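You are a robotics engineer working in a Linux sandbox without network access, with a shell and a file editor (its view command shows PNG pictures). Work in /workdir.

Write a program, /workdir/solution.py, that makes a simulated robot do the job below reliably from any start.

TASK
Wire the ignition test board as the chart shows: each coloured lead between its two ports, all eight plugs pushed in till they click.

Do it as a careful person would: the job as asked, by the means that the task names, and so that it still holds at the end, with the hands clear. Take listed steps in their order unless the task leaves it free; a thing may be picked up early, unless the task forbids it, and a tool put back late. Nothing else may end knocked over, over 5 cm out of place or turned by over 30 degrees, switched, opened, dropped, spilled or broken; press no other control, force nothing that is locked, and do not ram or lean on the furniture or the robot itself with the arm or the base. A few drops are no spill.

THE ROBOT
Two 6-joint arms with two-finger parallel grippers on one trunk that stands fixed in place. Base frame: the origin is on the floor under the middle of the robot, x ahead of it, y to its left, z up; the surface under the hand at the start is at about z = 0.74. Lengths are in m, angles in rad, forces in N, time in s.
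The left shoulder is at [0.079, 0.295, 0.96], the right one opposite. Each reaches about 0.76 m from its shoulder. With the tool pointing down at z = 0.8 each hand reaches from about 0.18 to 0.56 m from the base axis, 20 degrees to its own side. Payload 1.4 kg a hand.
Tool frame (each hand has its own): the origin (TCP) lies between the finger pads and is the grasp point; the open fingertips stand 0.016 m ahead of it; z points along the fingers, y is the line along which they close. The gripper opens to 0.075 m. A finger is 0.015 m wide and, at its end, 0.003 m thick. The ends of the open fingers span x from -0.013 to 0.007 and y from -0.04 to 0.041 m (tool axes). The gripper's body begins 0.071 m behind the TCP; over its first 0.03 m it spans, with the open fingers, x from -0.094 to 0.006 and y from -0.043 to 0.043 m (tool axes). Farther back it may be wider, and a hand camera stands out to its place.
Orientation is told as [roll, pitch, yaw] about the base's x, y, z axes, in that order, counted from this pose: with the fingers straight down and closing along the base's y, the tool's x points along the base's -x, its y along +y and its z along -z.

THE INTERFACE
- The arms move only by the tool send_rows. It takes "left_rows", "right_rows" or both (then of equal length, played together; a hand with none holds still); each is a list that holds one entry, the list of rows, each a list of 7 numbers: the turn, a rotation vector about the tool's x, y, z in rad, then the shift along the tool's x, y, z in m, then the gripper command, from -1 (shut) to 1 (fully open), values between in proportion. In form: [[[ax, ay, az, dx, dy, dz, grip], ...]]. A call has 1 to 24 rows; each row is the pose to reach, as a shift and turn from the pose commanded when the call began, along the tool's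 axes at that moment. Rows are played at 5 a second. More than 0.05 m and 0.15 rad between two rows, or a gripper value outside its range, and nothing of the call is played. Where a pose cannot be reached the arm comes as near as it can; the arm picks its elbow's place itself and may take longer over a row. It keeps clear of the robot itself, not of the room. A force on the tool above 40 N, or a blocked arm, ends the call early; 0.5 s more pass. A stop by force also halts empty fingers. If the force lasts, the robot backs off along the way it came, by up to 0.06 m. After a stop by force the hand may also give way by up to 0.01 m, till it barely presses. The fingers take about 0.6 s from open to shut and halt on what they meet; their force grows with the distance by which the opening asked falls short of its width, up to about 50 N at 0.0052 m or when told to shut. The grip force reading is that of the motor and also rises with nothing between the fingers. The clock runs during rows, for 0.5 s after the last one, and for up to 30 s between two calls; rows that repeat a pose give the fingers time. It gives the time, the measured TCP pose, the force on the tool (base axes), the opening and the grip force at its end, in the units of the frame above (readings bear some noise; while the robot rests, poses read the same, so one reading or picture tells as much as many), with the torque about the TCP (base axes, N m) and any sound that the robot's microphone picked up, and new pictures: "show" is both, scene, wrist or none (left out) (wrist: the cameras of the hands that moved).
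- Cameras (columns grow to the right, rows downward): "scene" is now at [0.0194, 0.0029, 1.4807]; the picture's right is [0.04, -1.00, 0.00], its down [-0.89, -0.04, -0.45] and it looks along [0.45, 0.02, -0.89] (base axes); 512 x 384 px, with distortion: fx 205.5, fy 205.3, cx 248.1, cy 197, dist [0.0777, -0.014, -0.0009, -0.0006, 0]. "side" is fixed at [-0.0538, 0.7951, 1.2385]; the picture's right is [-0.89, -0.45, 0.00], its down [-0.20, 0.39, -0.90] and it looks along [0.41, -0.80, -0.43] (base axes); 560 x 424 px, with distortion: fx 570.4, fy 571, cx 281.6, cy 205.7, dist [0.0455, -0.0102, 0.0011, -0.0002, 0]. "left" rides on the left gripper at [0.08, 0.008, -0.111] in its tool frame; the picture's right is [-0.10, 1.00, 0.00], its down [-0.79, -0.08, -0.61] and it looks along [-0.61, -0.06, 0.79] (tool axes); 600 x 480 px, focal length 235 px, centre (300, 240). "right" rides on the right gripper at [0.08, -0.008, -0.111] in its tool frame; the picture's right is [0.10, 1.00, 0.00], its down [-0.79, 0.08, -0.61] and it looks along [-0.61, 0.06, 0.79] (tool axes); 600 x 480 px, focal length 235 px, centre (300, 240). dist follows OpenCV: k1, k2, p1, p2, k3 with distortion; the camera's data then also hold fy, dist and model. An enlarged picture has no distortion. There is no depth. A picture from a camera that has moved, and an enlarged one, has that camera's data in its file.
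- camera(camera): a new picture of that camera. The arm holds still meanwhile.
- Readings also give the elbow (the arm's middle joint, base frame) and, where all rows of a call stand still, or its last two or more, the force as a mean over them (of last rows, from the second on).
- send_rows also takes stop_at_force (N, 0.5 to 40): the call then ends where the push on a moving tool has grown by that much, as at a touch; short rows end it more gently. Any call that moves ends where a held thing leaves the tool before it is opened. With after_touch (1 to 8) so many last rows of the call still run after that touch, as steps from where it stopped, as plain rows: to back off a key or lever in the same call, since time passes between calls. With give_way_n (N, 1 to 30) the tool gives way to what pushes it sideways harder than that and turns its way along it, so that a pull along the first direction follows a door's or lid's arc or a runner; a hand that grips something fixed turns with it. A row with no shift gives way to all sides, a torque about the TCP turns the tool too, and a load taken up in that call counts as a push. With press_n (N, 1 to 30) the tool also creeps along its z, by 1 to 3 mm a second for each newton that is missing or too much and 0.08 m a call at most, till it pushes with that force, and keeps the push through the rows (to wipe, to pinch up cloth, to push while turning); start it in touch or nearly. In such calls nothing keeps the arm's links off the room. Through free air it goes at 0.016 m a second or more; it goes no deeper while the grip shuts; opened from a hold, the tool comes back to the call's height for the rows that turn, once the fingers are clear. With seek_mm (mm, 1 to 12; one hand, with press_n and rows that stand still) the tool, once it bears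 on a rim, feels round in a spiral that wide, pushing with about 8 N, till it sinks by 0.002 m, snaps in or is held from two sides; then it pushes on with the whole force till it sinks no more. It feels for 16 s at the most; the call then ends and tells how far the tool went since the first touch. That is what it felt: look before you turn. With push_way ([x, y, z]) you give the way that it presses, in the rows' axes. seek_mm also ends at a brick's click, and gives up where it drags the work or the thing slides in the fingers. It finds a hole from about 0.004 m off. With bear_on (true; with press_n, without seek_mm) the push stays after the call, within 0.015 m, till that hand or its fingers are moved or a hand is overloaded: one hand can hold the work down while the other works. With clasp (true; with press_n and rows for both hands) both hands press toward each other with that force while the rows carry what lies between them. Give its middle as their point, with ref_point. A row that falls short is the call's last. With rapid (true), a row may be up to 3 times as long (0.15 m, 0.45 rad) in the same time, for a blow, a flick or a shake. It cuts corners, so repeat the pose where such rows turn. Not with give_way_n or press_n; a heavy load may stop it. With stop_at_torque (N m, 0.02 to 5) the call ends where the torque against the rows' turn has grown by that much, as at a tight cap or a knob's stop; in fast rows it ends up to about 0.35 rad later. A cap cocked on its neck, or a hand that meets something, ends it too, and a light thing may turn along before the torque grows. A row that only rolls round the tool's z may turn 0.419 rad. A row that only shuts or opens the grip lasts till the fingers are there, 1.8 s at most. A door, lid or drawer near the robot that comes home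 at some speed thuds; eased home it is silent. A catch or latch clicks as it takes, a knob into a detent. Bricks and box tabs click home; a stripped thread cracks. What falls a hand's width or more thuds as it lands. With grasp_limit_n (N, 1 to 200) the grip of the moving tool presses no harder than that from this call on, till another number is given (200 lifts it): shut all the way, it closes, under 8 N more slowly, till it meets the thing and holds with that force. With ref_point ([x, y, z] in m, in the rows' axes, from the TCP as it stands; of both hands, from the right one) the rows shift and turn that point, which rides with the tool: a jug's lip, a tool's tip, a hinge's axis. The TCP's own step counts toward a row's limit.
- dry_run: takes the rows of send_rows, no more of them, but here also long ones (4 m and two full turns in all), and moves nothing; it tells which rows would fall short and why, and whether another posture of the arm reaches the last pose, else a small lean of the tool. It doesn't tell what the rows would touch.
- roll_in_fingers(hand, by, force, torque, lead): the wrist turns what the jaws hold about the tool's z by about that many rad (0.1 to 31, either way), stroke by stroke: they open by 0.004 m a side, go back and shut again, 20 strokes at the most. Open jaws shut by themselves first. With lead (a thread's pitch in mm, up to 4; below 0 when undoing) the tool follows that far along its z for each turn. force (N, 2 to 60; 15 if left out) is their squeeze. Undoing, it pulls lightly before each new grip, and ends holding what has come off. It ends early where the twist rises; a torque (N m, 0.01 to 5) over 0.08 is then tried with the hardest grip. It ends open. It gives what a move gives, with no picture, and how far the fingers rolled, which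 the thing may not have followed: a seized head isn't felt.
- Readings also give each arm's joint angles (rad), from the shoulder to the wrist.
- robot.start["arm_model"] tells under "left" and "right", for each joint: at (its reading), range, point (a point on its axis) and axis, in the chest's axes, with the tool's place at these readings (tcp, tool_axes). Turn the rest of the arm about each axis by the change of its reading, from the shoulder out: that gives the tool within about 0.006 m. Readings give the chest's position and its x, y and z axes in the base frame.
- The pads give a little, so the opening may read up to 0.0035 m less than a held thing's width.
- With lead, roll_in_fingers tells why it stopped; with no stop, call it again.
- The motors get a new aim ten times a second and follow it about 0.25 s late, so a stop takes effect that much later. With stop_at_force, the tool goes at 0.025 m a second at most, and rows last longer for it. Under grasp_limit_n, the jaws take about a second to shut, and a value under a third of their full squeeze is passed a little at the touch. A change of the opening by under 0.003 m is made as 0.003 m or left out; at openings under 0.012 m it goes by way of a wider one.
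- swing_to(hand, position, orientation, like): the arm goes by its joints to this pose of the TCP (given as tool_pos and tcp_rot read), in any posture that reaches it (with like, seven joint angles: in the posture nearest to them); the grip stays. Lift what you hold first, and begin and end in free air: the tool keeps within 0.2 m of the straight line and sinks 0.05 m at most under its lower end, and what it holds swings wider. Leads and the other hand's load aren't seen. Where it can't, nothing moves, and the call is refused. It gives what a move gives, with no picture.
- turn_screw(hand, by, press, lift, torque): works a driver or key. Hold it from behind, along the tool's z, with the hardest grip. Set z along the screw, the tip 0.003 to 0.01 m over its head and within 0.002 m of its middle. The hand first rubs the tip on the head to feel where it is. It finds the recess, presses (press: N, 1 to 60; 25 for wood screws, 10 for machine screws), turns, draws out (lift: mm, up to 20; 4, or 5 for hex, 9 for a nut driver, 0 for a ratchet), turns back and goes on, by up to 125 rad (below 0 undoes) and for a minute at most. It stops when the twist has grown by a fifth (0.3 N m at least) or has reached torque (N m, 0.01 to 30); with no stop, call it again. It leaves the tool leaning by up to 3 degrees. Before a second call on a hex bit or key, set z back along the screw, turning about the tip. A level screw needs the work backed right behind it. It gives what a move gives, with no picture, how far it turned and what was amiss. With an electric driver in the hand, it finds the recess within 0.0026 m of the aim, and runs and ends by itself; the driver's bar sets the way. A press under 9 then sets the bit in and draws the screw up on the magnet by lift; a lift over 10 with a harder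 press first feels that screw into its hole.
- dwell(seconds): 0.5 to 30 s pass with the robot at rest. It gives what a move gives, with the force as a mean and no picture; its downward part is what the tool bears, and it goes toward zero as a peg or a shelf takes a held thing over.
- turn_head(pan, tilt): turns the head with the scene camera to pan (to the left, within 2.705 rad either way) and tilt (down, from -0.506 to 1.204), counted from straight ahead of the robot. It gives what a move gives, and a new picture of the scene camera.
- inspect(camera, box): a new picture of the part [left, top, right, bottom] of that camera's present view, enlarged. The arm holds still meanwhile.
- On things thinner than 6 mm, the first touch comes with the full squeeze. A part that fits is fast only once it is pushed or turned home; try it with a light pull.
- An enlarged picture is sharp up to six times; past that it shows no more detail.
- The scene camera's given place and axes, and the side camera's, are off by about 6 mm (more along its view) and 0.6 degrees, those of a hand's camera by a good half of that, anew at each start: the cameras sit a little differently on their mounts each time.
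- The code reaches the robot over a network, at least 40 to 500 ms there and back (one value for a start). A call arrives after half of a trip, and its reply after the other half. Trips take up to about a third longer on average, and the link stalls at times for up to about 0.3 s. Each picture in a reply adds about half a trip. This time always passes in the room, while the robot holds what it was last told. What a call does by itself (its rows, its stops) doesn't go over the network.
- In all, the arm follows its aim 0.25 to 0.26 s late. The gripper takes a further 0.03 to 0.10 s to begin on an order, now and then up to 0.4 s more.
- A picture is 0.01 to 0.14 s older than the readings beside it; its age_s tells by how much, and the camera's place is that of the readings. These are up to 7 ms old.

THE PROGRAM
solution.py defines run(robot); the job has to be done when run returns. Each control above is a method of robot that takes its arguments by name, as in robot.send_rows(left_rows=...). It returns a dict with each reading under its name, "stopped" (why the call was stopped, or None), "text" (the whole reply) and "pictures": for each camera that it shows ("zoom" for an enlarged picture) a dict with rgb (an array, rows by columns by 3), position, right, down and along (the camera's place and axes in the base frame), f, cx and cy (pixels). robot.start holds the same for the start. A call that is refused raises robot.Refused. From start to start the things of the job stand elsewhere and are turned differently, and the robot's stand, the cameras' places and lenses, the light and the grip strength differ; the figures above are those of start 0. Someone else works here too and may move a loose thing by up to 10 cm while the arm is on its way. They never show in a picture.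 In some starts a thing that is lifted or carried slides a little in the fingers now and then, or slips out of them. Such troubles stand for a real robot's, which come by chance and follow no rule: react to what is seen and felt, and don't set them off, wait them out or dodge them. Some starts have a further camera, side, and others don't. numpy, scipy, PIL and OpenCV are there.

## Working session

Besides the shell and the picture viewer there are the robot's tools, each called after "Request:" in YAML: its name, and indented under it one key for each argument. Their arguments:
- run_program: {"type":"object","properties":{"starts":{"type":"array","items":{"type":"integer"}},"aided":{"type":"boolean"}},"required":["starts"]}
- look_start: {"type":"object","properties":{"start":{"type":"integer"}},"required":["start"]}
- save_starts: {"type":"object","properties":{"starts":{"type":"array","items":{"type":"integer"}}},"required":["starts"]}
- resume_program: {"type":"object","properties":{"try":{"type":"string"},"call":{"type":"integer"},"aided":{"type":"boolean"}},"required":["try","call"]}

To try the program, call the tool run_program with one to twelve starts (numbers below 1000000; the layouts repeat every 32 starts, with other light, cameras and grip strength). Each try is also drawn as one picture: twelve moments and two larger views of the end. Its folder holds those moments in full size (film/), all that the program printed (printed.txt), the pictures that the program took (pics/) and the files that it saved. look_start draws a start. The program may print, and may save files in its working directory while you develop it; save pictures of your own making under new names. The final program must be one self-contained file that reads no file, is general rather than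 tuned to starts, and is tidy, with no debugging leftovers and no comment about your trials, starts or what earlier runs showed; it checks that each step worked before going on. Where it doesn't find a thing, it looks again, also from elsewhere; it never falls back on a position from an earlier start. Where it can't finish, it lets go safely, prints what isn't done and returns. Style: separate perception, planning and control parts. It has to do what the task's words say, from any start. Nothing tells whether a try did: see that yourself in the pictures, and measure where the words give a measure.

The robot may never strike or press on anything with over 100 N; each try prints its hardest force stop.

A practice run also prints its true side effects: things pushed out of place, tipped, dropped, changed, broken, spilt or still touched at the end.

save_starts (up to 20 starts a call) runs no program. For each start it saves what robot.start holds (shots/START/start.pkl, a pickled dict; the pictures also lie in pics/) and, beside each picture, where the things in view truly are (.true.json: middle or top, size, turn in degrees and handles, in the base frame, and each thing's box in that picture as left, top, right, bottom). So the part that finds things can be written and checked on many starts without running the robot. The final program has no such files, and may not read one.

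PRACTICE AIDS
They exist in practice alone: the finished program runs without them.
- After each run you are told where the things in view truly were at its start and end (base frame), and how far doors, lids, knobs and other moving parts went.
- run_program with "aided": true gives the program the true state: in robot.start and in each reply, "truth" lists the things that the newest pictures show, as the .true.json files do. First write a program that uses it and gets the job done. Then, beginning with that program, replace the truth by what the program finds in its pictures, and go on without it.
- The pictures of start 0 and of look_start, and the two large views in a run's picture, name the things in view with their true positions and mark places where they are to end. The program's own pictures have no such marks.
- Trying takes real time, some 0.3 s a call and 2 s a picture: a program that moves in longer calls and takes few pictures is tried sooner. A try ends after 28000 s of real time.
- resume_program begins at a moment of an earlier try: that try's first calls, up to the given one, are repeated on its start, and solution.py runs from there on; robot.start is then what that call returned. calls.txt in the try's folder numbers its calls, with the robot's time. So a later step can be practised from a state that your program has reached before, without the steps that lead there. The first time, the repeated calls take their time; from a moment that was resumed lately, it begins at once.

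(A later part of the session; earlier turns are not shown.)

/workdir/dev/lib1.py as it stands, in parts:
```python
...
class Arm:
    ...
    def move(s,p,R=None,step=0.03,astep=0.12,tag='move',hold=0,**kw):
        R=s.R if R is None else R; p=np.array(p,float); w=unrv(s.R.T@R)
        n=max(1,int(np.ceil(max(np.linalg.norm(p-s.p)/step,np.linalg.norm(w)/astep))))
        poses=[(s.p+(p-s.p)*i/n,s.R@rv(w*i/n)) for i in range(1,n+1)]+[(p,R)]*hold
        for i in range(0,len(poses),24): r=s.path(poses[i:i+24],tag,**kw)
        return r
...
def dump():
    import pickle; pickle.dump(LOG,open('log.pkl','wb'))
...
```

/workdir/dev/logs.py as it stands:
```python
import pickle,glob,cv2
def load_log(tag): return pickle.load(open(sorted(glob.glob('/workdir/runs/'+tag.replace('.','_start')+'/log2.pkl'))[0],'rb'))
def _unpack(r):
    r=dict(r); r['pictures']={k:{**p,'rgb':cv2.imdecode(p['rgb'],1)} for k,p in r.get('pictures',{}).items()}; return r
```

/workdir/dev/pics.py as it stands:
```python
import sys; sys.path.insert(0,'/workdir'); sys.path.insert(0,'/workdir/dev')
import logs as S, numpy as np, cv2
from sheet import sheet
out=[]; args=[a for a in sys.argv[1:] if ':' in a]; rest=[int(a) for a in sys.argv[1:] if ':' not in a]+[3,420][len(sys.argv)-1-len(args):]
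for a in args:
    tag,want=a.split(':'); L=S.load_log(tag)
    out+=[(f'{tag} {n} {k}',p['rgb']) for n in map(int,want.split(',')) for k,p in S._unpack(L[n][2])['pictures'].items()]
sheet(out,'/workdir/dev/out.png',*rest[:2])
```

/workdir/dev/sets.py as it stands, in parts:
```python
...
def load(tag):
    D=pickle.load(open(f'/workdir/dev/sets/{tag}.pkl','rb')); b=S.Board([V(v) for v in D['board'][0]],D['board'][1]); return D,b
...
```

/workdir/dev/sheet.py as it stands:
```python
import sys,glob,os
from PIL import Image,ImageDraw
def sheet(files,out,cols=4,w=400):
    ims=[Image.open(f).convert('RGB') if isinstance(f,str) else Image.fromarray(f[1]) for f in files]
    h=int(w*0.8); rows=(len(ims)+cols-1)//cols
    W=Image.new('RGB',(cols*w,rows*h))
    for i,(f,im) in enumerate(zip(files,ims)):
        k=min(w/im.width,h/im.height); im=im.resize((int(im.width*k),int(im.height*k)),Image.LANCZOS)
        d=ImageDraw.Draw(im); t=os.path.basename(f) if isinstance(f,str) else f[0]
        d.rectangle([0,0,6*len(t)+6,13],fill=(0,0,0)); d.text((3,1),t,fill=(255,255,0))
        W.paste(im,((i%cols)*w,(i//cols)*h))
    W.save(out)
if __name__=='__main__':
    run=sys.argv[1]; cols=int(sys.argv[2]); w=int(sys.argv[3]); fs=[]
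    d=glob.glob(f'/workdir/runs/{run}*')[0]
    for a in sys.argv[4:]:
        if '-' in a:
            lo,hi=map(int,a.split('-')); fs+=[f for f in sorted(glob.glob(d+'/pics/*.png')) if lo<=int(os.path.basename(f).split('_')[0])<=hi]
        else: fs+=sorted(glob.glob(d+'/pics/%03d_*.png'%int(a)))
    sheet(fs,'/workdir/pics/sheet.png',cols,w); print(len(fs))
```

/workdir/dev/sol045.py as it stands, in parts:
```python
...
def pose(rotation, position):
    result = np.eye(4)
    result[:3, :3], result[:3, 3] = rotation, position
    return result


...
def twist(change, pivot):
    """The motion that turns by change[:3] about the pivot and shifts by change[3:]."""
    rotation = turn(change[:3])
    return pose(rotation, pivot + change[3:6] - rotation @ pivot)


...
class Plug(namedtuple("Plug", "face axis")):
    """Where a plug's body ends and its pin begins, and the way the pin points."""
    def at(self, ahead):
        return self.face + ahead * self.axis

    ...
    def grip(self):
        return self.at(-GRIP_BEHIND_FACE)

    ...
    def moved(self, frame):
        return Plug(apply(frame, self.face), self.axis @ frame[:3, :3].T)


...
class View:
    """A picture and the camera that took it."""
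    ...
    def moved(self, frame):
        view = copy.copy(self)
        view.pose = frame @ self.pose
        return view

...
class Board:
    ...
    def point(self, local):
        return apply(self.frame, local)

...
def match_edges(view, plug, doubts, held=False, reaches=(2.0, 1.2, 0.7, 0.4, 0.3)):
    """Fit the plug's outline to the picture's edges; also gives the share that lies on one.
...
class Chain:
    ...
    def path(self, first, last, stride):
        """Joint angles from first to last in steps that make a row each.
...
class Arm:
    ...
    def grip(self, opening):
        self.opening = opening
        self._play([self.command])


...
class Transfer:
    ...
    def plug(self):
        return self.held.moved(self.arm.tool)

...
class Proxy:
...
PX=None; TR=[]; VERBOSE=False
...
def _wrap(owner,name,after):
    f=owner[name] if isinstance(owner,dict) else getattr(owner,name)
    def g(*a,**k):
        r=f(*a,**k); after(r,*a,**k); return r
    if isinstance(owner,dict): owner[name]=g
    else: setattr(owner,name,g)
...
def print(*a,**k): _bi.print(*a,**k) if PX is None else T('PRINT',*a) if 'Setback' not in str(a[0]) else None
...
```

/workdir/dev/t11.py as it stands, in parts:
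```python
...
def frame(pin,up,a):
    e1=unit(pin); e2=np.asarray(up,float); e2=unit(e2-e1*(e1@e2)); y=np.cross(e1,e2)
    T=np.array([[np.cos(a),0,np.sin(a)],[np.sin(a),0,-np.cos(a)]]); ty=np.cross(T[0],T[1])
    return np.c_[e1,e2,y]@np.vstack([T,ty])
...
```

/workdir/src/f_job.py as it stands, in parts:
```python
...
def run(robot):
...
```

```bash
cd /workdir; python3 dev/tr.py 045.32 | cut -c1-200; awk '$1<=125' runs/045_start32/trace.txt | grep -v "plug \|cannot" | cut -c1-130 | head -75
```

```text
32 10 lwC (-148,145)h88 33/-0:h88d-1 @25[11,5,L33] no24 no24 no24 no24 F8>1x5 F8>1 F8>1 F8>1 F8>1 F8>4x5 SB:not_find_its_hole REST(-154,132) F0>5t57x160
32 135 lwC (-164,143)h114 33/0:h114d1 @149[11,6,L31] no24 no24 no24 no24 F8>3 * F22>14
32 175 lw1 (-133,-55)h-130 33/0:h-136d19 @187[10,12,L32] no24 no24 no24 F8>4t3 * F22>14t4
32 226 lrA (-187,159)h96 33/-0:h95d0 @238[11,6,L32] no24 no24 no24 no24 no24 no18 no18 no18 F8>7 * F22>14
32 272 lr2 (-123,-30)h-136 33/6:h-137d14 @287[14,6,L28] no24 F8>-0 F8>-2 F8>8 * F22>14
32 339 ryE (-111,-217)h-89 33/-0:h-90d-0 @352[10,6,L33] no24 no24 no24 F8>1 F8>3 F8>7 * F22>14t3x3
32 438 ly4 (-99,39)h139 28/-20:h141d10 @453[12,4,L24] F8>5 * F22>14
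32 477 rgD (-95,-136)h-94 31/6:h-92d0 @491[10,5,L32] F8>4 F22>11 [10,2,L31] 511:body F26>14x3
32 517 rg5 (-63,32)h157 SB:does_not_stay_put
32 535 lg5 (-67,30)h151 5/-20:h150d34 @550[9,8,L9] REST(-118,58)
32 558 rg5 (-106,50)h140 31/-30:h138d17 @572[11,4,L29] F8>2 F8>0 F8>2 F8>1 F8>0t2 F8>4 * F22>14
  2 fingers [-1.5 -3.0 -1.0]
  4 fingers [-0.5 -1.9 -1.2]
 10 CHOOSE t=7 left white C 1.48 [-148.2 144.9 -35.6] hd88 dip1 truth-err[0.5 0.7 -1.8] dip0 lean33 roll0 c0.0 crowd [0.0, 0.0, 1.
 13  loc  err[3.3 -1.1 3.4][0.4 -0.8 -0.3]
 14  replan lean33 roll-0 c0.0
 22  closein True open26 [0.4 -0.4 0.5] lean33 given5
 23  grip 0.0 0.0101
 25  held out11.4 deep5.4 y-0.0 lean33.3 yaw-0.2 sh0.82 w10.1 truth-err[0.3 0.5 0.7] dip0
 32  loc tip[8.6 0.9 23.4] tilt[-1.3 0.3] err[-2.5 2.3 -0.4][0.6 0.0 0.2]
 33  held out11.5 deep6.6 y-0.0 lean32.0 yaw0.4 sh0.72 w10.1 truth-err[-0.8 1.4 0.2] dip77
 35  loc tip[1.8 1.4 5.3] tilt[-0.1 0.1]
 37  loc tip[-0.2 0.3 5.2] tilt[-0.6 -0.2]
 38  held out11.6 deep5.3 y-0.1 lean30.9 yaw0.5 sh0.66 w10.1 truth-err[0.5 0.4 -1.0] dip79
 40  loc tip[-0.4 -1.1 -0.8] tilt[-1.9 0.5]
 41  press 8 slant0.0
 42  loc tip[-4.0 -2.6 -0.8] tilt[-0.8 0.3]
 43  held out11.7 deep3.8 y-0.1 lean29.0 yaw0.4 sh0.71 w10.1 truth-err[1.2 -0.9 -1.1] dip79
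 45  loc tip[3.6 1.2 1.8] tilt[-2.9 1.5]
 46  held out11.6 deep3.7 y-0.1 lean28.4 yaw0.5 sh0.68 w10.1 truth-err[1.9 1.1 -0.5] dip79
 48  loc tip[-0.1 0.8 7.6] tilt[0.2 -0.1]
 50  loc tip[1.6 1.3 4.1] tilt[-0.6 -0.0]
 52  loc tip[1.8 -0.3 4.4] tilt[-0.4 -0.0]
 53  held out11.6 deep3.7 y-0.1 lean28.8 yaw0.4 sh0.76 w10.1 truth-err[1.4 -0.6 -0.5] dip83
 55  loc tip[0.7 -1.3 -0.8] tilt[-0.5 -0.4]
 56  press 8 slant0.0
 57  loc tip[-2.4 -1.5 -0.9] tilt[0.5 -0.9]
 58  held out11.7 deep3.3 y-0.2 lean29.4 yaw0.3 sh0.75 w10.1 truth-err[1.5 -1.0 -0.9] dip83
 60  loc tip[7.8 -0.7 -0.6] tilt[0.1 -1.3]
 61  held out11.6 deep3.1 y-0.2 lean29.0 yaw0.1 sh0.71 w10.1 truth-err[1.7 -1.2 -0.5] dip82
 63  loc tip[2.2 -0.6 1.3] tilt[0.5 -1.1]
 65  loc tip[-0.2 -0.3 2.1] tilt[0.6 -0.9]
 66  held out11.6 deep3.4 y-0.2 lean29.5 yaw0.3 sh0.72 w10.1 truth-err[2.0 -0.2 -0.0] dip82
 68  loc tip[-1.8 0.1 -0.8] tilt[1.0 -1.2]
 69  press 8 slant0.0
 70  loc tip[-2.8 0.6 -0.9] tilt[1.0 -1.5]
 71  held out11.6 deep3.2 y-0.2 lean29.3 yaw-0.0 sh0.74 w10.1 truth-err[2.1 -1.5 -0.9] dip82
 73  loc tip[-1.7 -1.7 5.8] tilt[2.0 -1.4]
 74  held out11.7 deep3.5 y-0.2 lean29.3 yaw0.1 sh0.79 w10.1 truth-err[2.2 -0.2 -0.0] dip83
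 76  loc tip[1.3 0.8 6.9] tilt[0.1 0.0]
 77  held out11.6 deep3.2 y-0.2 lean29.0 yaw0.0 sh0.75 w10.1 truth-err[2.1 -0.8 -1.1] dip80
 79  loc tip[-0.4 -1.6 -1.1] tilt[-1.1 0.2]
 80  press 8 slant0.0
 81  loc tip[-1.7 -2.2 -0.8] tilt[-0.5 -0.2]
 82  held out11.7 deep3.3 y-0.3 lean30.2 yaw-0.1 sh0.70 w10.1 truth-err[2.5 -1.2 -0.7] dip79
 84  loc tip[1.2 -1.9 4.5] tilt[0.7 -0.8]
 85  held out11.7 deep3.4 y-0.3 lean29.7 yaw-0.1 sh0.72 w10.1 truth-err[2.1 -1.0 -0.7] dip79
 87  loc tip[2.0 -0.7 5.8] tilt[0.8 -0.4]
 89  loc tip[4.3 0.6 2.5] tilt[0.4 -0.2]
 91  loc tip[4.5 0.4 3.0] tilt[0.3 -0.2]
 93  loc tip[1.9 -1.4 3.5] tilt[0.4 -0.2]
 95  loc tip[1.6 -0.1 5.7] tilt[0.6 -0.1]
 97  loc tip[2.1 0.8 4.8] tilt[0.6 -0.3]
 99  loc tip[3.7 -0.2 4.1] tilt[0.3 -0.2]
100  held out11.6 deep3.6 y-0.2 lean27.9 yaw0.0 sh0.71 w10.1 truth-err[2.0 -0.9 -1.1] dip79
102  loc tip[2.0 -1.1 5.6] tilt[-0.6 0.7]
104  loc tip[4.2 0.1 3.1] tilt[-1.3 0.9]
106  loc tip[3.0 0.3 -1.3] tilt[-1.8 0.9]
107  press 8 slant0.0
108  loc tip[2.1 -0.4 -1.2] tilt[-1.0 0.5]
109  held out11.6 deep4.1 y-0.2 lean30.2 yaw-0.1 sh0.74 w10.1 truth-err[1.6 -1.5 -1.1] dip79
111  loc tip[6.4 -2.5 2.9] tilt[1.0 -0.7]
112  held out11.5 deep5.6 y-0.2 lean31.6 yaw0.0 sh0.68 w10.1 truth-err[1.5 -0.2 -1.0] dip79
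114  loc tip[-2.8 -0.8 7.8] tilt[-0.0 -0.2]
116  loc tip[-2.0 -0.4 3.5] tilt[-0.6 -0.2]
117  held out11.5 deep6.6 y-0.1 lean32.7 yaw0.1 sh0.66 w10.1 truth-err[1.1 -0.1 -0.5] dip76
119  loc tip[-3.7 -1.4 -1.3] tilt[0.1 -0.8]
120  press 8 slant0.0
121  loc tip[-5.3 0.2 -3.5] tilt[0.6 -1.1]
122  held out11.6 deep6.0 y-0.2 lean32.9 yaw0.0 sh0.58 w10.1 truth-err[0.9 -0.0 -0.8] dip76
124  loc tip[-0.6 1.2 3.6] tilt[1.2 -1.1]
125  held out11.5 deep6.8 y-0.1 lean32.6 yaw0.1 sh0.69 w10.1 truth-err[0.3 0.4 -0.4] dip76
125 SETBACK the pin did not find its hole
125 REST [-154.3 131.9 -13.0] [-0.09 0.83 0.54]
```

```bash
cd /workdir; awk '$1>=517 && $1<=540' runs/045_start32/trace.txt | cut -c1-140; awk '$1>=153 && $1<=180' runs/045_start49/trace.txt | cut -c1-140;  awk '$1>=46 && $1<=70' runs/045_start37/trace.txt | cut -c1-140; awk '$1>=222 && $1<=250' runs/045_start45/trace.txt | cut -c1-140
```

```text
517 CHOOSE t=545 right green 5 -19.92 [-63.1 31.6 -32.4] hd157 dip15 truth-err[2.2 0.8 -5.9] dip34 lean-20 roll-20 c9.8 crowd [0.0]
519  loc  err[-3.2 -6.0 -5.1][1.6 1.4 -0.9]
520  plug [-68.4 30.6 -23.8] hd151 dip31 sh0.84 truth-err[-2.3 -0.0 1.2] dip34 miss [-6.9 10.0 -27.9]
520  replan lean-8 roll0 c8.8
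522  loc  err[-0.5 -6.2 -8.0][1.4 0.8 -2.2]
523  plug [-67.9 31.3 -24.1] hd150 dip32 sh0.84 truth-err[-1.7 0.8 0.8] dip34 miss [-5.9 11.5 -44.1]
523  replan lean15 roll-30 c8.6
525  loc  err[-3.4 -6.8 -2.3][1.4 1.4 -1.1]
526  plug [-67.0 30.3 -24.4] hd152 dip31 sh0.86 truth-err[-0.9 -0.3 0.6] dip34 miss [-4.1 0.7 -56.3]
526  replan lean-8 roll0 c8.8
528  loc  err[-0.7 -6.5 -7.9][1.4 0.9 -2.2]
529  plug [-67.6 31.0 -24.2] hd150 dip32 sh0.86 truth-err[-1.4 0.5 0.7] dip34 miss [-6.5 12.0 -47.4]
529  replan lean15 roll-30 c8.6
531  loc  err[-3.4 -6.8 -2.2][1.4 1.5 -1.0]
532  plug [-66.8 30.4 -24.7] hd151 dip32 sh0.83 truth-err[-0.6 -0.3 0.2] dip34 miss [-6.3 3.8 -54.7]
532  replan lean-8 roll-0 c8.7
532 SETBACK the green plug does not stay put
535 CHOOSE t=570 left green 5 -20.96 [-66.8 30.4 -24.7] hd151 dip32 truth-err[-0.6 -0.3 0.2] dip34 lean-8 roll-0 c8.7 crowd [0.0]
537  loc  err[-2.3 1.9 0.1][0.8 -0.3 -0.1]
538  plug [-67.5 31.4 -24.1] hd150 dip32 sh0.81 truth-err[-1.3 0.9 0.8] dip34 miss [10.5 -1.1 -53.5]
538  replan lean15 roll-30 c8.6
540  loc  err[-1.6 -0.3 0.7][0.7 -0.5 -0.2]
153  stands green 5 0.68 [-0.0]
153 CHOOSE t=221 right yellow 4 -21.52 [-93.1 46.1 -35.0] hd133 dip2 truth-err[1.3 -0.7 -1.2] dip5 lean5 roll-6 c8.3 crowd [0.0, 0.0, 1.0, 0
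155  loc  err[-9.6 -16.6 -5.0][-3.3 2.8 2.6]
156  plug [-94.3 46.4 -32.4] hd131 dip5 sh0.82 truth-err[0.3 -0.3 1.1] dip5 miss [0.4 -1.4 -53.4]
156  replan lean25 roll-30 c4.7
158  loc  err[-9.5 -13.6 -8.1][-3.0 1.4 2.2]
159  plug [-93.9 45.9 -32.4] hd132 dip4 sh0.91 truth-err[0.7 -0.8 1.1] dip5 miss [-1.3 -10.9 -50.7]
159  replan lean5 roll-0 c8.2
161  loc  err[-8.7 -16.3 -3.3][-3.1 3.1 2.5]
162  plug [-93.9 46.1 -34.0] hd131 dip7 sh0.77 truth-err[0.7 -0.6 -0.7] dip5 miss [-0.3 0.5 -59.4]
162  replan lean25 roll-30 c2.2
164  loc  err[-10.2 -13.6 -8.5][-3.1 1.6 2.3]
165  plug [-94.2 45.7 -32.5] hd134 dip1 sh0.91 truth-err[0.2 -1.1 1.4] dip5 miss [2.7 -9.6 -53.3]
165  replan lean5 roll-6 c8.5
167  loc  err[-9.6 -16.2 -4.7][-3.1 2.6 2.5]
168  plug [-94.2 46.3 -32.6] hd131 dip4 sh0.79 truth-err[0.4 -0.4 0.9] dip5 miss [0.6 -3.6 -59.7]
168  replan lean25 roll-30 c6.7
168 SETBACK the yellow plug does not stay put
171  stands green 5 0.68 [-0.0]
171 CHOOSE t=254 left yellow 4 -21.45 [-94.2 46.3 -32.6] hd131 dip4 truth-err[0.4 -0.4 0.9] dip5 lean5 roll0 c8.2 crowd [0.0, 0.0, 1.0, 0.0,
173  loc  err[-9.6 6.7 0.7][0.3 2.1 3.7]
174  plug [-93.9 46.2 -33.9] hd131 dip7 sh0.79 truth-err[0.8 -0.5 -0.7] dip5 miss [-11.1 4.9 -60.3]
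174  replan lean5 roll0 c8.2
176  plug [-93.7 45.3 -32.9] hd132 dip7 sh0.79 truth-err[0.9 -1.4 0.4] dip5 miss [4.6 1.7 -25.8]
178  plug [-93.5 46.9 -33.0] hd132 dip6 sh0.80 truth-err[1.1 0.2 0.3] dip5 miss [0.1 -0.0 -8.0]
180  plug [-94.0 47.0 -32.7] hd132 dip6 sh0.79 truth-err[0.6 0.3 0.7] dip5 miss [-1.1 -0.1 0.9]
180  closein True open26 [-1.1 -0.1 -0.9] lean4 given3
 46 CHOOSE t=71 left white 1 -28.97 [-99.7 16.6 -31.0] hd178 dip17 truth-err[2.3 0.8 -3.7] dip31 lean25 roll-0 c0.9 crowd [0.0, 0.0, 0.0, 0.
 48  loc  err[-10.0 -2.5 -0.5][-2.0 -2.7 -2.3]
 49  plug [-102.4 16.0 -25.2] hd176 dip28 sh0.83 truth-err[-0.0 0.4 1.0] dip31 miss [10.0 -3.8 -47.6]
 49  replan lean33 roll0 c0.0
 51  plug [-101.6 14.3 -26.2] hd176 dip29 sh0.80 truth-err[0.8 -1.3 -0.0] dip31 miss [1.2 0.2 -25.9]
 53 plug None 0.47
 53 plug None 0.36
 53 SETBACK lost sight of the white plug
 56 CHOOSE t=94 right white 1 -29.35 [-101.6 14.3 -26.2] hd176 dip29 truth-err[0.8 -1.3 -0.0] dip31 lean33 roll-20 c0.2 crowd [0.0, 0.0, 0.0
 58  loc  err[-11.0 4.9 0.2][1.5 -2.0 -0.2]
 59  plug [-102.8 15.5 -24.8] hd177 dip29 sh0.86 truth-err[-0.5 -0.2 1.4] dip31 miss [2.2 -12.2 -57.0]
 59  replan lean31 roll-20 c0.4
 61  plug [-101.2 16.3 -24.0] hd177 dip29 sh0.89 truth-err[1.2 0.6 2.1] dip31 miss [0.8 -1.2 -26.2]
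 63  plug [-100.3 16.8 -23.8] hd176 dip30 sh0.90 truth-err[2.1 1.1 2.3] dip31 miss [-1.6 1.6 -9.8]
 65  plug [-99.7 17.1 -23.6] hd176 dip30 sh0.87 truth-err[2.7 1.4 2.5] dip31 miss [-1.2 0.3 3.9]
 65  closein True open21 [-1.2 0.3 -3.9] lean32 given10
 66  grip 0.0 0.0106
 68  held out10.4 deep9.7 y0.0 lean31.6 yaw-0.1 sh0.85 w10.6 truth-err[1.0 0.3 3.2] dip31
222  grip 0.0 0.0106
224  held out11.1 deep5.4 y0.0 lean31.9 yaw-0.0 sh0.86 w10.6 truth-err[1.0 -0.1 1.1] dip0
227  loc tip[-0.6 -0.9 33.7] tilt[0.3 0.4] err[-6.6 -4.8 -6.7][2.2 1.5 -1.2]
228  held out10.0 deep5.2 y0.2 lean32.4 yaw0.5 sh0.20 w9.6 truth-err[8.4 0.1 -0.1] dip30
228 SETBACK the plug is not to be seen in the hand
228 REST [-149.2 -180.9 -12.5] [-0.09 -0.83 0.54]
229  press -0 slant0.0
232  loc tip[156.3 -1.5 -4.4] tilt[-6.3 -56.9] err[-2.2 -9.3 2.3][-0.3 -1.0 -2.9]
234  grip 0.026 0.0257
238 CHOOSE t=290 left red A 3.73 [-191.7 164.3 -35.9] hd90 dip3 truth-err[0.8 1.2 -2.2] dip0 lean33 roll-0 c0.0 crowd [0.0, 0.0, 0.0, 0.0]
240  loc  err[-3.3 -8.7 2.2][-0.4 -2.5 -0.5]
241  plug [-192.2 163.7 -32.3] hd90 dip-0 sh0.87 truth-err[0.3 0.6 1.7] dip0 miss [0.2 -0.9 -55.5]
241  replan lean33 roll-0 c0.0
243  plug [-190.5 163.6 -32.7] hd90 dip-1 sh0.82 truth-err[2.1 0.5 1.4] dip0 miss [3.4 -1.9 -24.6]
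245  plug [-189.4 164.2 -32.7] hd90 dip-1 sh0.86 truth-err[3.1 1.1 1.4] dip0 miss [0.7 0.9 -8.1]
247  plug [-189.2 164.2 -32.4] hd90 dip-1 sh0.86 truth-err[3.3 1.0 1.7] dip0 miss [0.5 1.0 -0.5]
247  closein True open26 [0.5 1.0 0.5] lean33 given15
248  grip 0.0 0.0106
250  held out11.6 deep5.5 y-0.2 lean33.3 yaw0.0 sh0.88 w10.6 truth-err[1.6 1.0 2.1] dip0
```

```bash
cd /workdir; cat dev/mkset2.py dev/sets.py; ls dev/sets | head -50; python3 dev/pics.py 045.32:25,33,38,53,117,157 3 600
```

```text
import sys,pickle,copy; sys.path.insert(0,'/workdir/dev')
import importlib, numpy as np, cv2
mod,tag=sys.argv[1:3]
S=importlib.import_module(mod); S.print=lambda *a,**k:None
D={'hand':[],'head':[],'reg':[],'steps':[]}
def pv(v): return dict(rgb=cv2.imencode('.png',v.rgb.astype(np.uint8),[cv2.IMWRITE_PNG_COMPRESSION,1])[1],position=v.pose[:3,3],right=v.pose[:3,0],down=v.pose[:3,1],along=v.pose[:3,2],f=v.focal[0],fy=v.focal[1],cx=v.centre[0],cy=v.centre[1],dist=v.distortion)
def tru(colour=''):
    o=S.JOB.board.frame[:3,3]; true=np.round((o-[.4335,.065,.78])/.05)*.05+[.4335,.065,.78]
    return [dict(x,at=S.JOB.board.point(np.array(x['centre'])-true)) for x in S.PX.last.get('truth',[]) if x['name'].startswith(colour) and 'plug' in x['name']]
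n=lambda:len(S.PX.log)-1
def mp(r,v,c,g,sp,sl):
    tr=S.ST['tr']; arm=tr.arm
    D['hand'].append(dict(n=n(),view=pv(v) if (r is None or g.axis[2]<-.9 or sp[0]>.0016) else None,colour=c,guess=tuple(g),spread=sp,slack=sl,old=r and tuple(r),truth=tru(c),tool=arm.tool,held=tuple(tr.move.grasp.held),ports=list(tr.ports),angles=arm.angles,command=arm.command,hand=arm.hand))
S._wrap(S._G,'measure_plug',mp)
def hv(r,job,xs):
    if xs[0]<-.1: D['head'].append(dict(n=n(),views=[pv(v) for v in r],seated=set(job.board.seated),truth=tru(),wires=job.wires,lengths=dict(job.planner.lengths)))
S._wrap(S.Job,'head_views',hv)
def rg(r,v,b,rough):
    if rough or r is None or n()%5==0: D['reg'].append(dict(n=n(),view=pv(v),rough=rough,old=r,seated=set(b.seated),held=S.ST.get('tr') and S.ST['tr'].held is not None and S.ST['tr'].side is not None and (tuple(S.ST['tr'].plug),S.ST['tr'].move.port)))
S._wrap(S._G,'register',rg)
bi=S.Board.__init__
def b2(self,views,rough): bi(self,views,rough); D['board']=([pv(v) for v in views],rough)
S.Board.__init__=b2
S.run(None,resume=(tag,int(sys.argv[3]) if len(sys.argv)>3 else 10**6))
pickle.dump(D,open(f'/workdir/dev/sets/{tag}.pkl','wb'))
print(tag,{k:len(v) for k,v in D.items()},S.TR[-1][:80])
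import sys,pickle,glob; sys.path.insert(0,'/workdir')
import numpy as np, cv2, solution as S
from builtins import print
def V(p): return S.View(dict(p,rgb=cv2.imdecode(p['rgb'],1)))
def load(tag):
    D=pickle.load(open(f'/workdir/dev/sets/{tag}.pkl','rb')); b=S.Board([V(v) for v in D['board'][0]],D['board'][1]); return D,b
TAGS=sorted(p.split('/')[-1][:-4] for p in glob.glob('/workdir/dev/sets/*.pkl'))
040.12.pkl
040.19.pkl
040.2.pkl
040.23.pkl
040.25.pkl
040.3.pkl
040.4.pkl
040.5.pkl
040.6.pkl
040.7.pkl
040.8.pkl
040.9.pkl
choose_041.1.pkl
choose_041.11.pkl
choose_041.16.pkl
choose_041.18.pkl
choose_041.21.pkl
choose_041.23.pkl
choose_041.27.pkl
choose_041.29.pkl
choose_041.30.pkl
choose_041.4.pkl
choose_041.8.pkl
choose_041.9.pkl
```

View /workdir/dev/out.png

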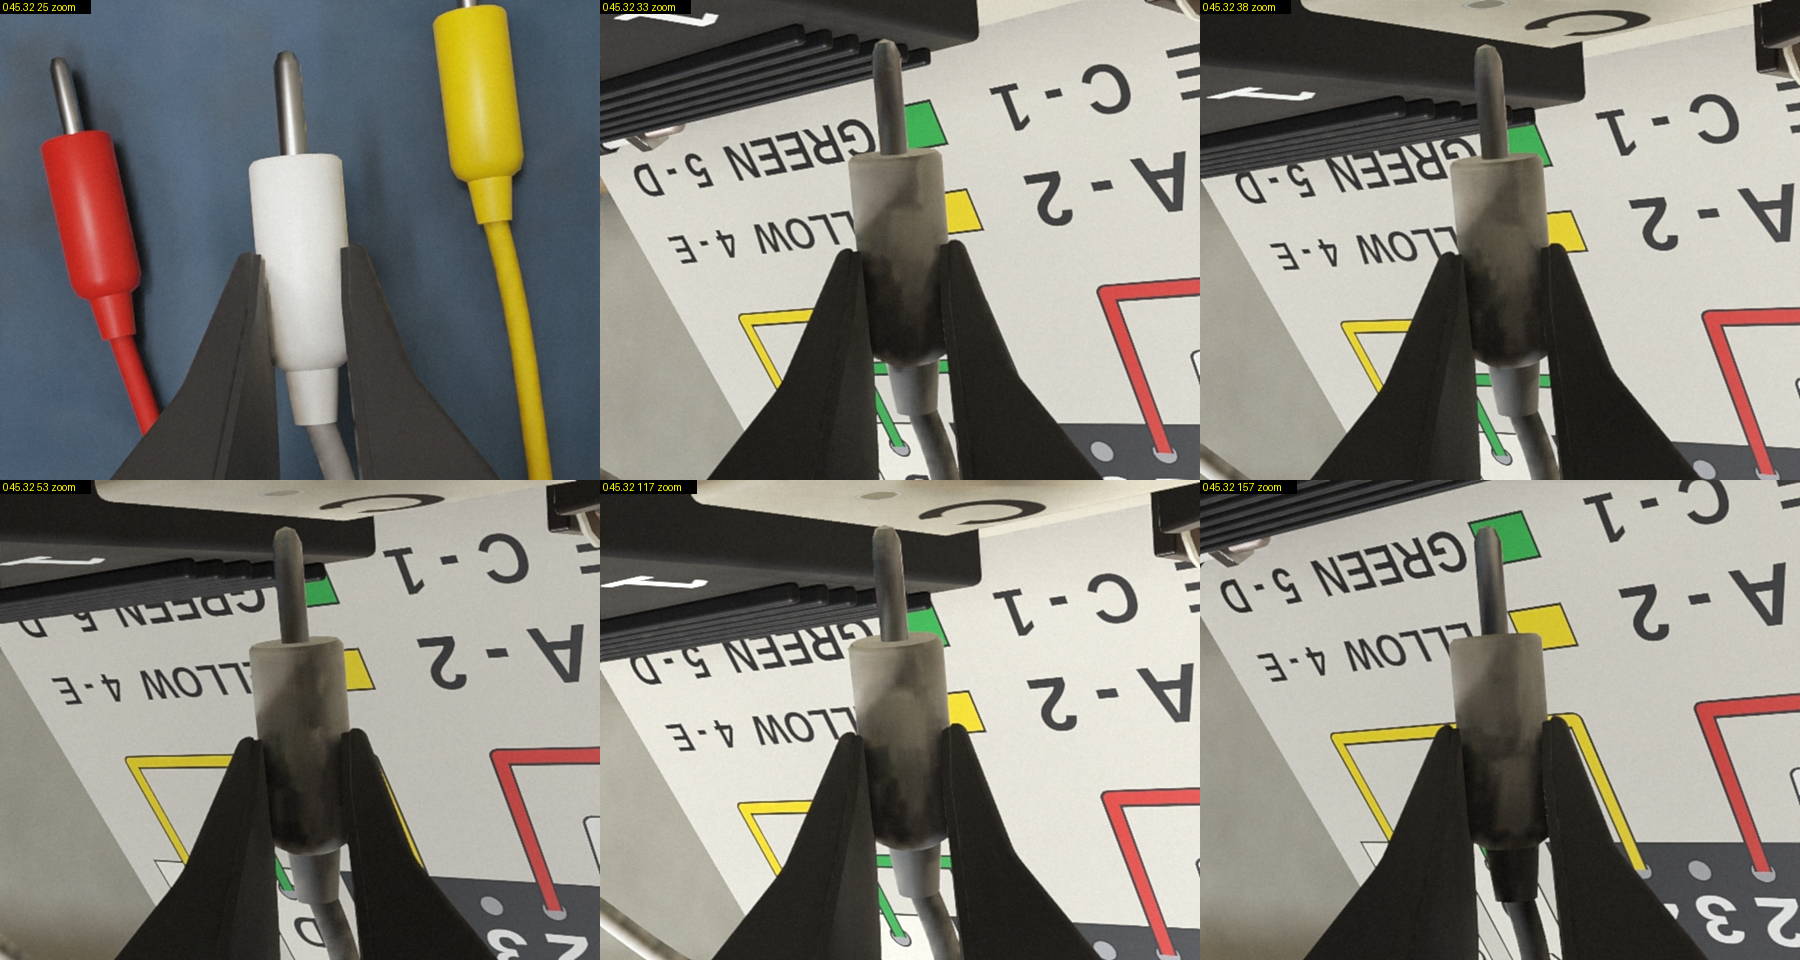

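```bash
cd /workdir/dev; cat > mkheld.py <<'EOF'
import sys,pickle; sys.path.insert(0,'/workdir/dev')
import importlib, numpy as np, cv2
mod=sys.argv[1]; S=importlib.import_module(mod)
def pv(v): return dict(rgb=cv2.imencode('.png',v.rgb.astype(np.uint8),[cv2.IMWRITE_PNG_COMPRESSION,1])[1],position=v.pose[:3,3],right=v.pose[:3,0],down=v.pose[:3,1],along=v.pose[:3,2],f=v.focal[0],fy=v.focal[1],cx=v.centre[0],cy=v.centre[1],dist=v.distortion)
D=[]
def mh(r,view,guess):
    tr=S.ST['tr']; arm=tr.arm; c=tr.move.colour
    o=S.JOB.board.frame[:3,3]; true=np.round((o-[.4335,.065,.78])/.05)*.05+[.4335,.065,.78]
    t=[dict(x,at=S.JOB.board.point(np.array(x['centre'])-true)) for x in S.PX.last.get('truth',[]) if x['name'].startswith(c) and 'plug' in x['name']]
    p=r[0].moved(arm.tool).at(-.006)
    t=min(t,key=lambda x:np.linalg.norm(x['at']-p)) if t else None
    D.append(dict(tag=tag,n=len(S.PX.log)-1,view=pv(view),guess=tuple(guess),old=(tuple(r[0]),r[1]),tool=arm.tool,truth=t,colour=c,upright=tr.side is not None,tr=id(tr),hole=tr.hole))
S._wrap(S._G,'measure_held',mh)
for tag in sys.argv[2:]:
    D.clear(); S.run(None,resume=(tag,10**6)); pickle.dump(D,open(f'/workdir/dev/sets/held_{tag}.pk','wb'))
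EOF
export OMP_NUM_THREADS=1; (timeout 575 python3 mkheld.py sol045 045.32 045.34 045.35 045.37 045.38 045.39 > /tmp/a.txt 2>&1 & timeout 575 python3 mkheld.py sol045 045.42 045.44 045.45 045.46 045.47 045.49 > /tmp/b.txt 2>&1; wait); cat /tmp/a.txt /tmp/b.txt | wc -l; ls sets/held*
```

```text
12
sets/held_045.32.pk
sets/held_045.34.pk
sets/held_045.35.pk
sets/held_045.37.pk
sets/held_045.38.pk
sets/held_045.39.pk
sets/held_045.42.pk
sets/held_045.44.pk
sets/held_045.45.pk
sets/held_045.46.pk
sets/held_045.47.pk
sets/held_045.49.pk
```

```bash
cd /workdir/dev; cat > t77.py <<'EOF'
import sys,pickle,glob,time; sys.path.insert(0,'/workdir/dev')
import sol045 as S, numpy as np, cv2
from builtins import print
from multiprocessing import Pool
def V(p): return S.View(dict(p,rgb=cv2.imdecode(p['rgb'],1)))
D=[d for f in sorted(glob.glob('/workdir/dev/sets/held_*.pk')) for d in pickle.load(open(f,'rb'))]
first=[d for a,d in zip([None]+D,D) if d['upright'] and a and not a['upright'] and a['tr']==d['tr']]
def tilt(d,h): return np.degrees(np.arccos(-h.moved(d['tool']).axis[2]))
def one(d):
    v=V(d['view']); g=S.Plug(*d['guess']); out=[]
    def doubts(plug):
        return np.r_[plug.grip[1] / 0.001, plug.axis[1] / 0.03,(plug.grip - g.grip) / 0.003, (plug.axis - g.axis) / 0.3]
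    for sw in (0,-.2,.2,-.4,.4):
        st=g.moved(S.twist(np.r_[0,sw,0,0,0,0],g.grip))
        h,sh=S.match_edges(v,st,doubts,True,(1.2,.7,.4,.3))
        out.append((tuple(h),sh))
    return out
if __name__=='__main__':
    print(len(D),len(first))
    with Pool(2) as p: R=p.map(one,first)
    for d,r in zip(first,R):
        o=S.Plug(*d['old'][0]); t=d['truth']['tilt']
        b=max(r,key=lambda x:x[1]); e0=abs(tilt(d,o)-t); e1=abs(tilt(d,S.Plug(*b[0]))-t)
        if max(e0,e1)>2.5 or d['old'][1]<.72: print(d['tag'],d['n'],d['colour'][0],'true',t,'guess%.0f old L%.0f t%.0f sh%.2f |'%(np.degrees(S.Plug(*d['guess']).lean),np.degrees(o.lean),tilt(d,o),d['old'][1]),' '.join('L%.0f:%.2f'%(np.degrees(S.Plug(*h).lean),s) for h,s in r))
EOF
OMP_NUM_THREADS=1 python3 t77.py
```

```text
558 99
045.32 33 w true 13 guess33 old L32 t3 sh0.72 | L29:0.77 L29:0.76 L23:0.83 L33:0.71 L24:0.82
045.32 250 r true 1 guess32 old L31 t1 sh0.84 | L31:0.84 L29:0.84 L26:0.85 L31:0.84 L26:0.85
045.34 159 w true 3 guess24 old L23 t0 sh0.82 | L23:0.82 L28:0.83 L23:0.82 L28:0.83 L23:0.82
045.39 75 g true 2 guess28 old L24 t4 sh0.73 | L23:0.73 L23:0.74 L22:0.74 L23:0.73 L23:0.74
045.42 214 r true 2 guess30 old L28 t3 sh0.85 | L28:0.84 L26:0.85 L26:0.85 L26:0.85 L28:0.84
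045.45 228 y true 60 guess32 old L32 t1 sh0.20 | L29:0.16 L41:0.17 L21:0.18 L28:0.14 L21:0.18
045.45 331 r true 1 guess29 old L28 t1 sh0.86 | L26:0.84 L26:0.84 L25:0.85 L26:0.84 L24:0.85
045.46 307 r true 3 guess24 old L26 t3 sh0.86 | L30:0.80 L30:0.80 L22:0.80 L30:0.80 L23:0.81
045.47 33 g true 1 guess28 old L27 t4 sh0.80 | L27:0.79 L27:0.80 L25:0.77 L29:0.70 L27:0.78
045.47 283 g true 3 guess48 old L48 t0 sh0.44 | L50:0.27 L54:0.26 L49:0.26 L53:0.27 L53:0.28
045.49 327 w true 1 guess34 old L33 t1 sh0.84 | L33:0.83 L33:0.83 L35:0.71 L33:0.83 L31:0.85
```

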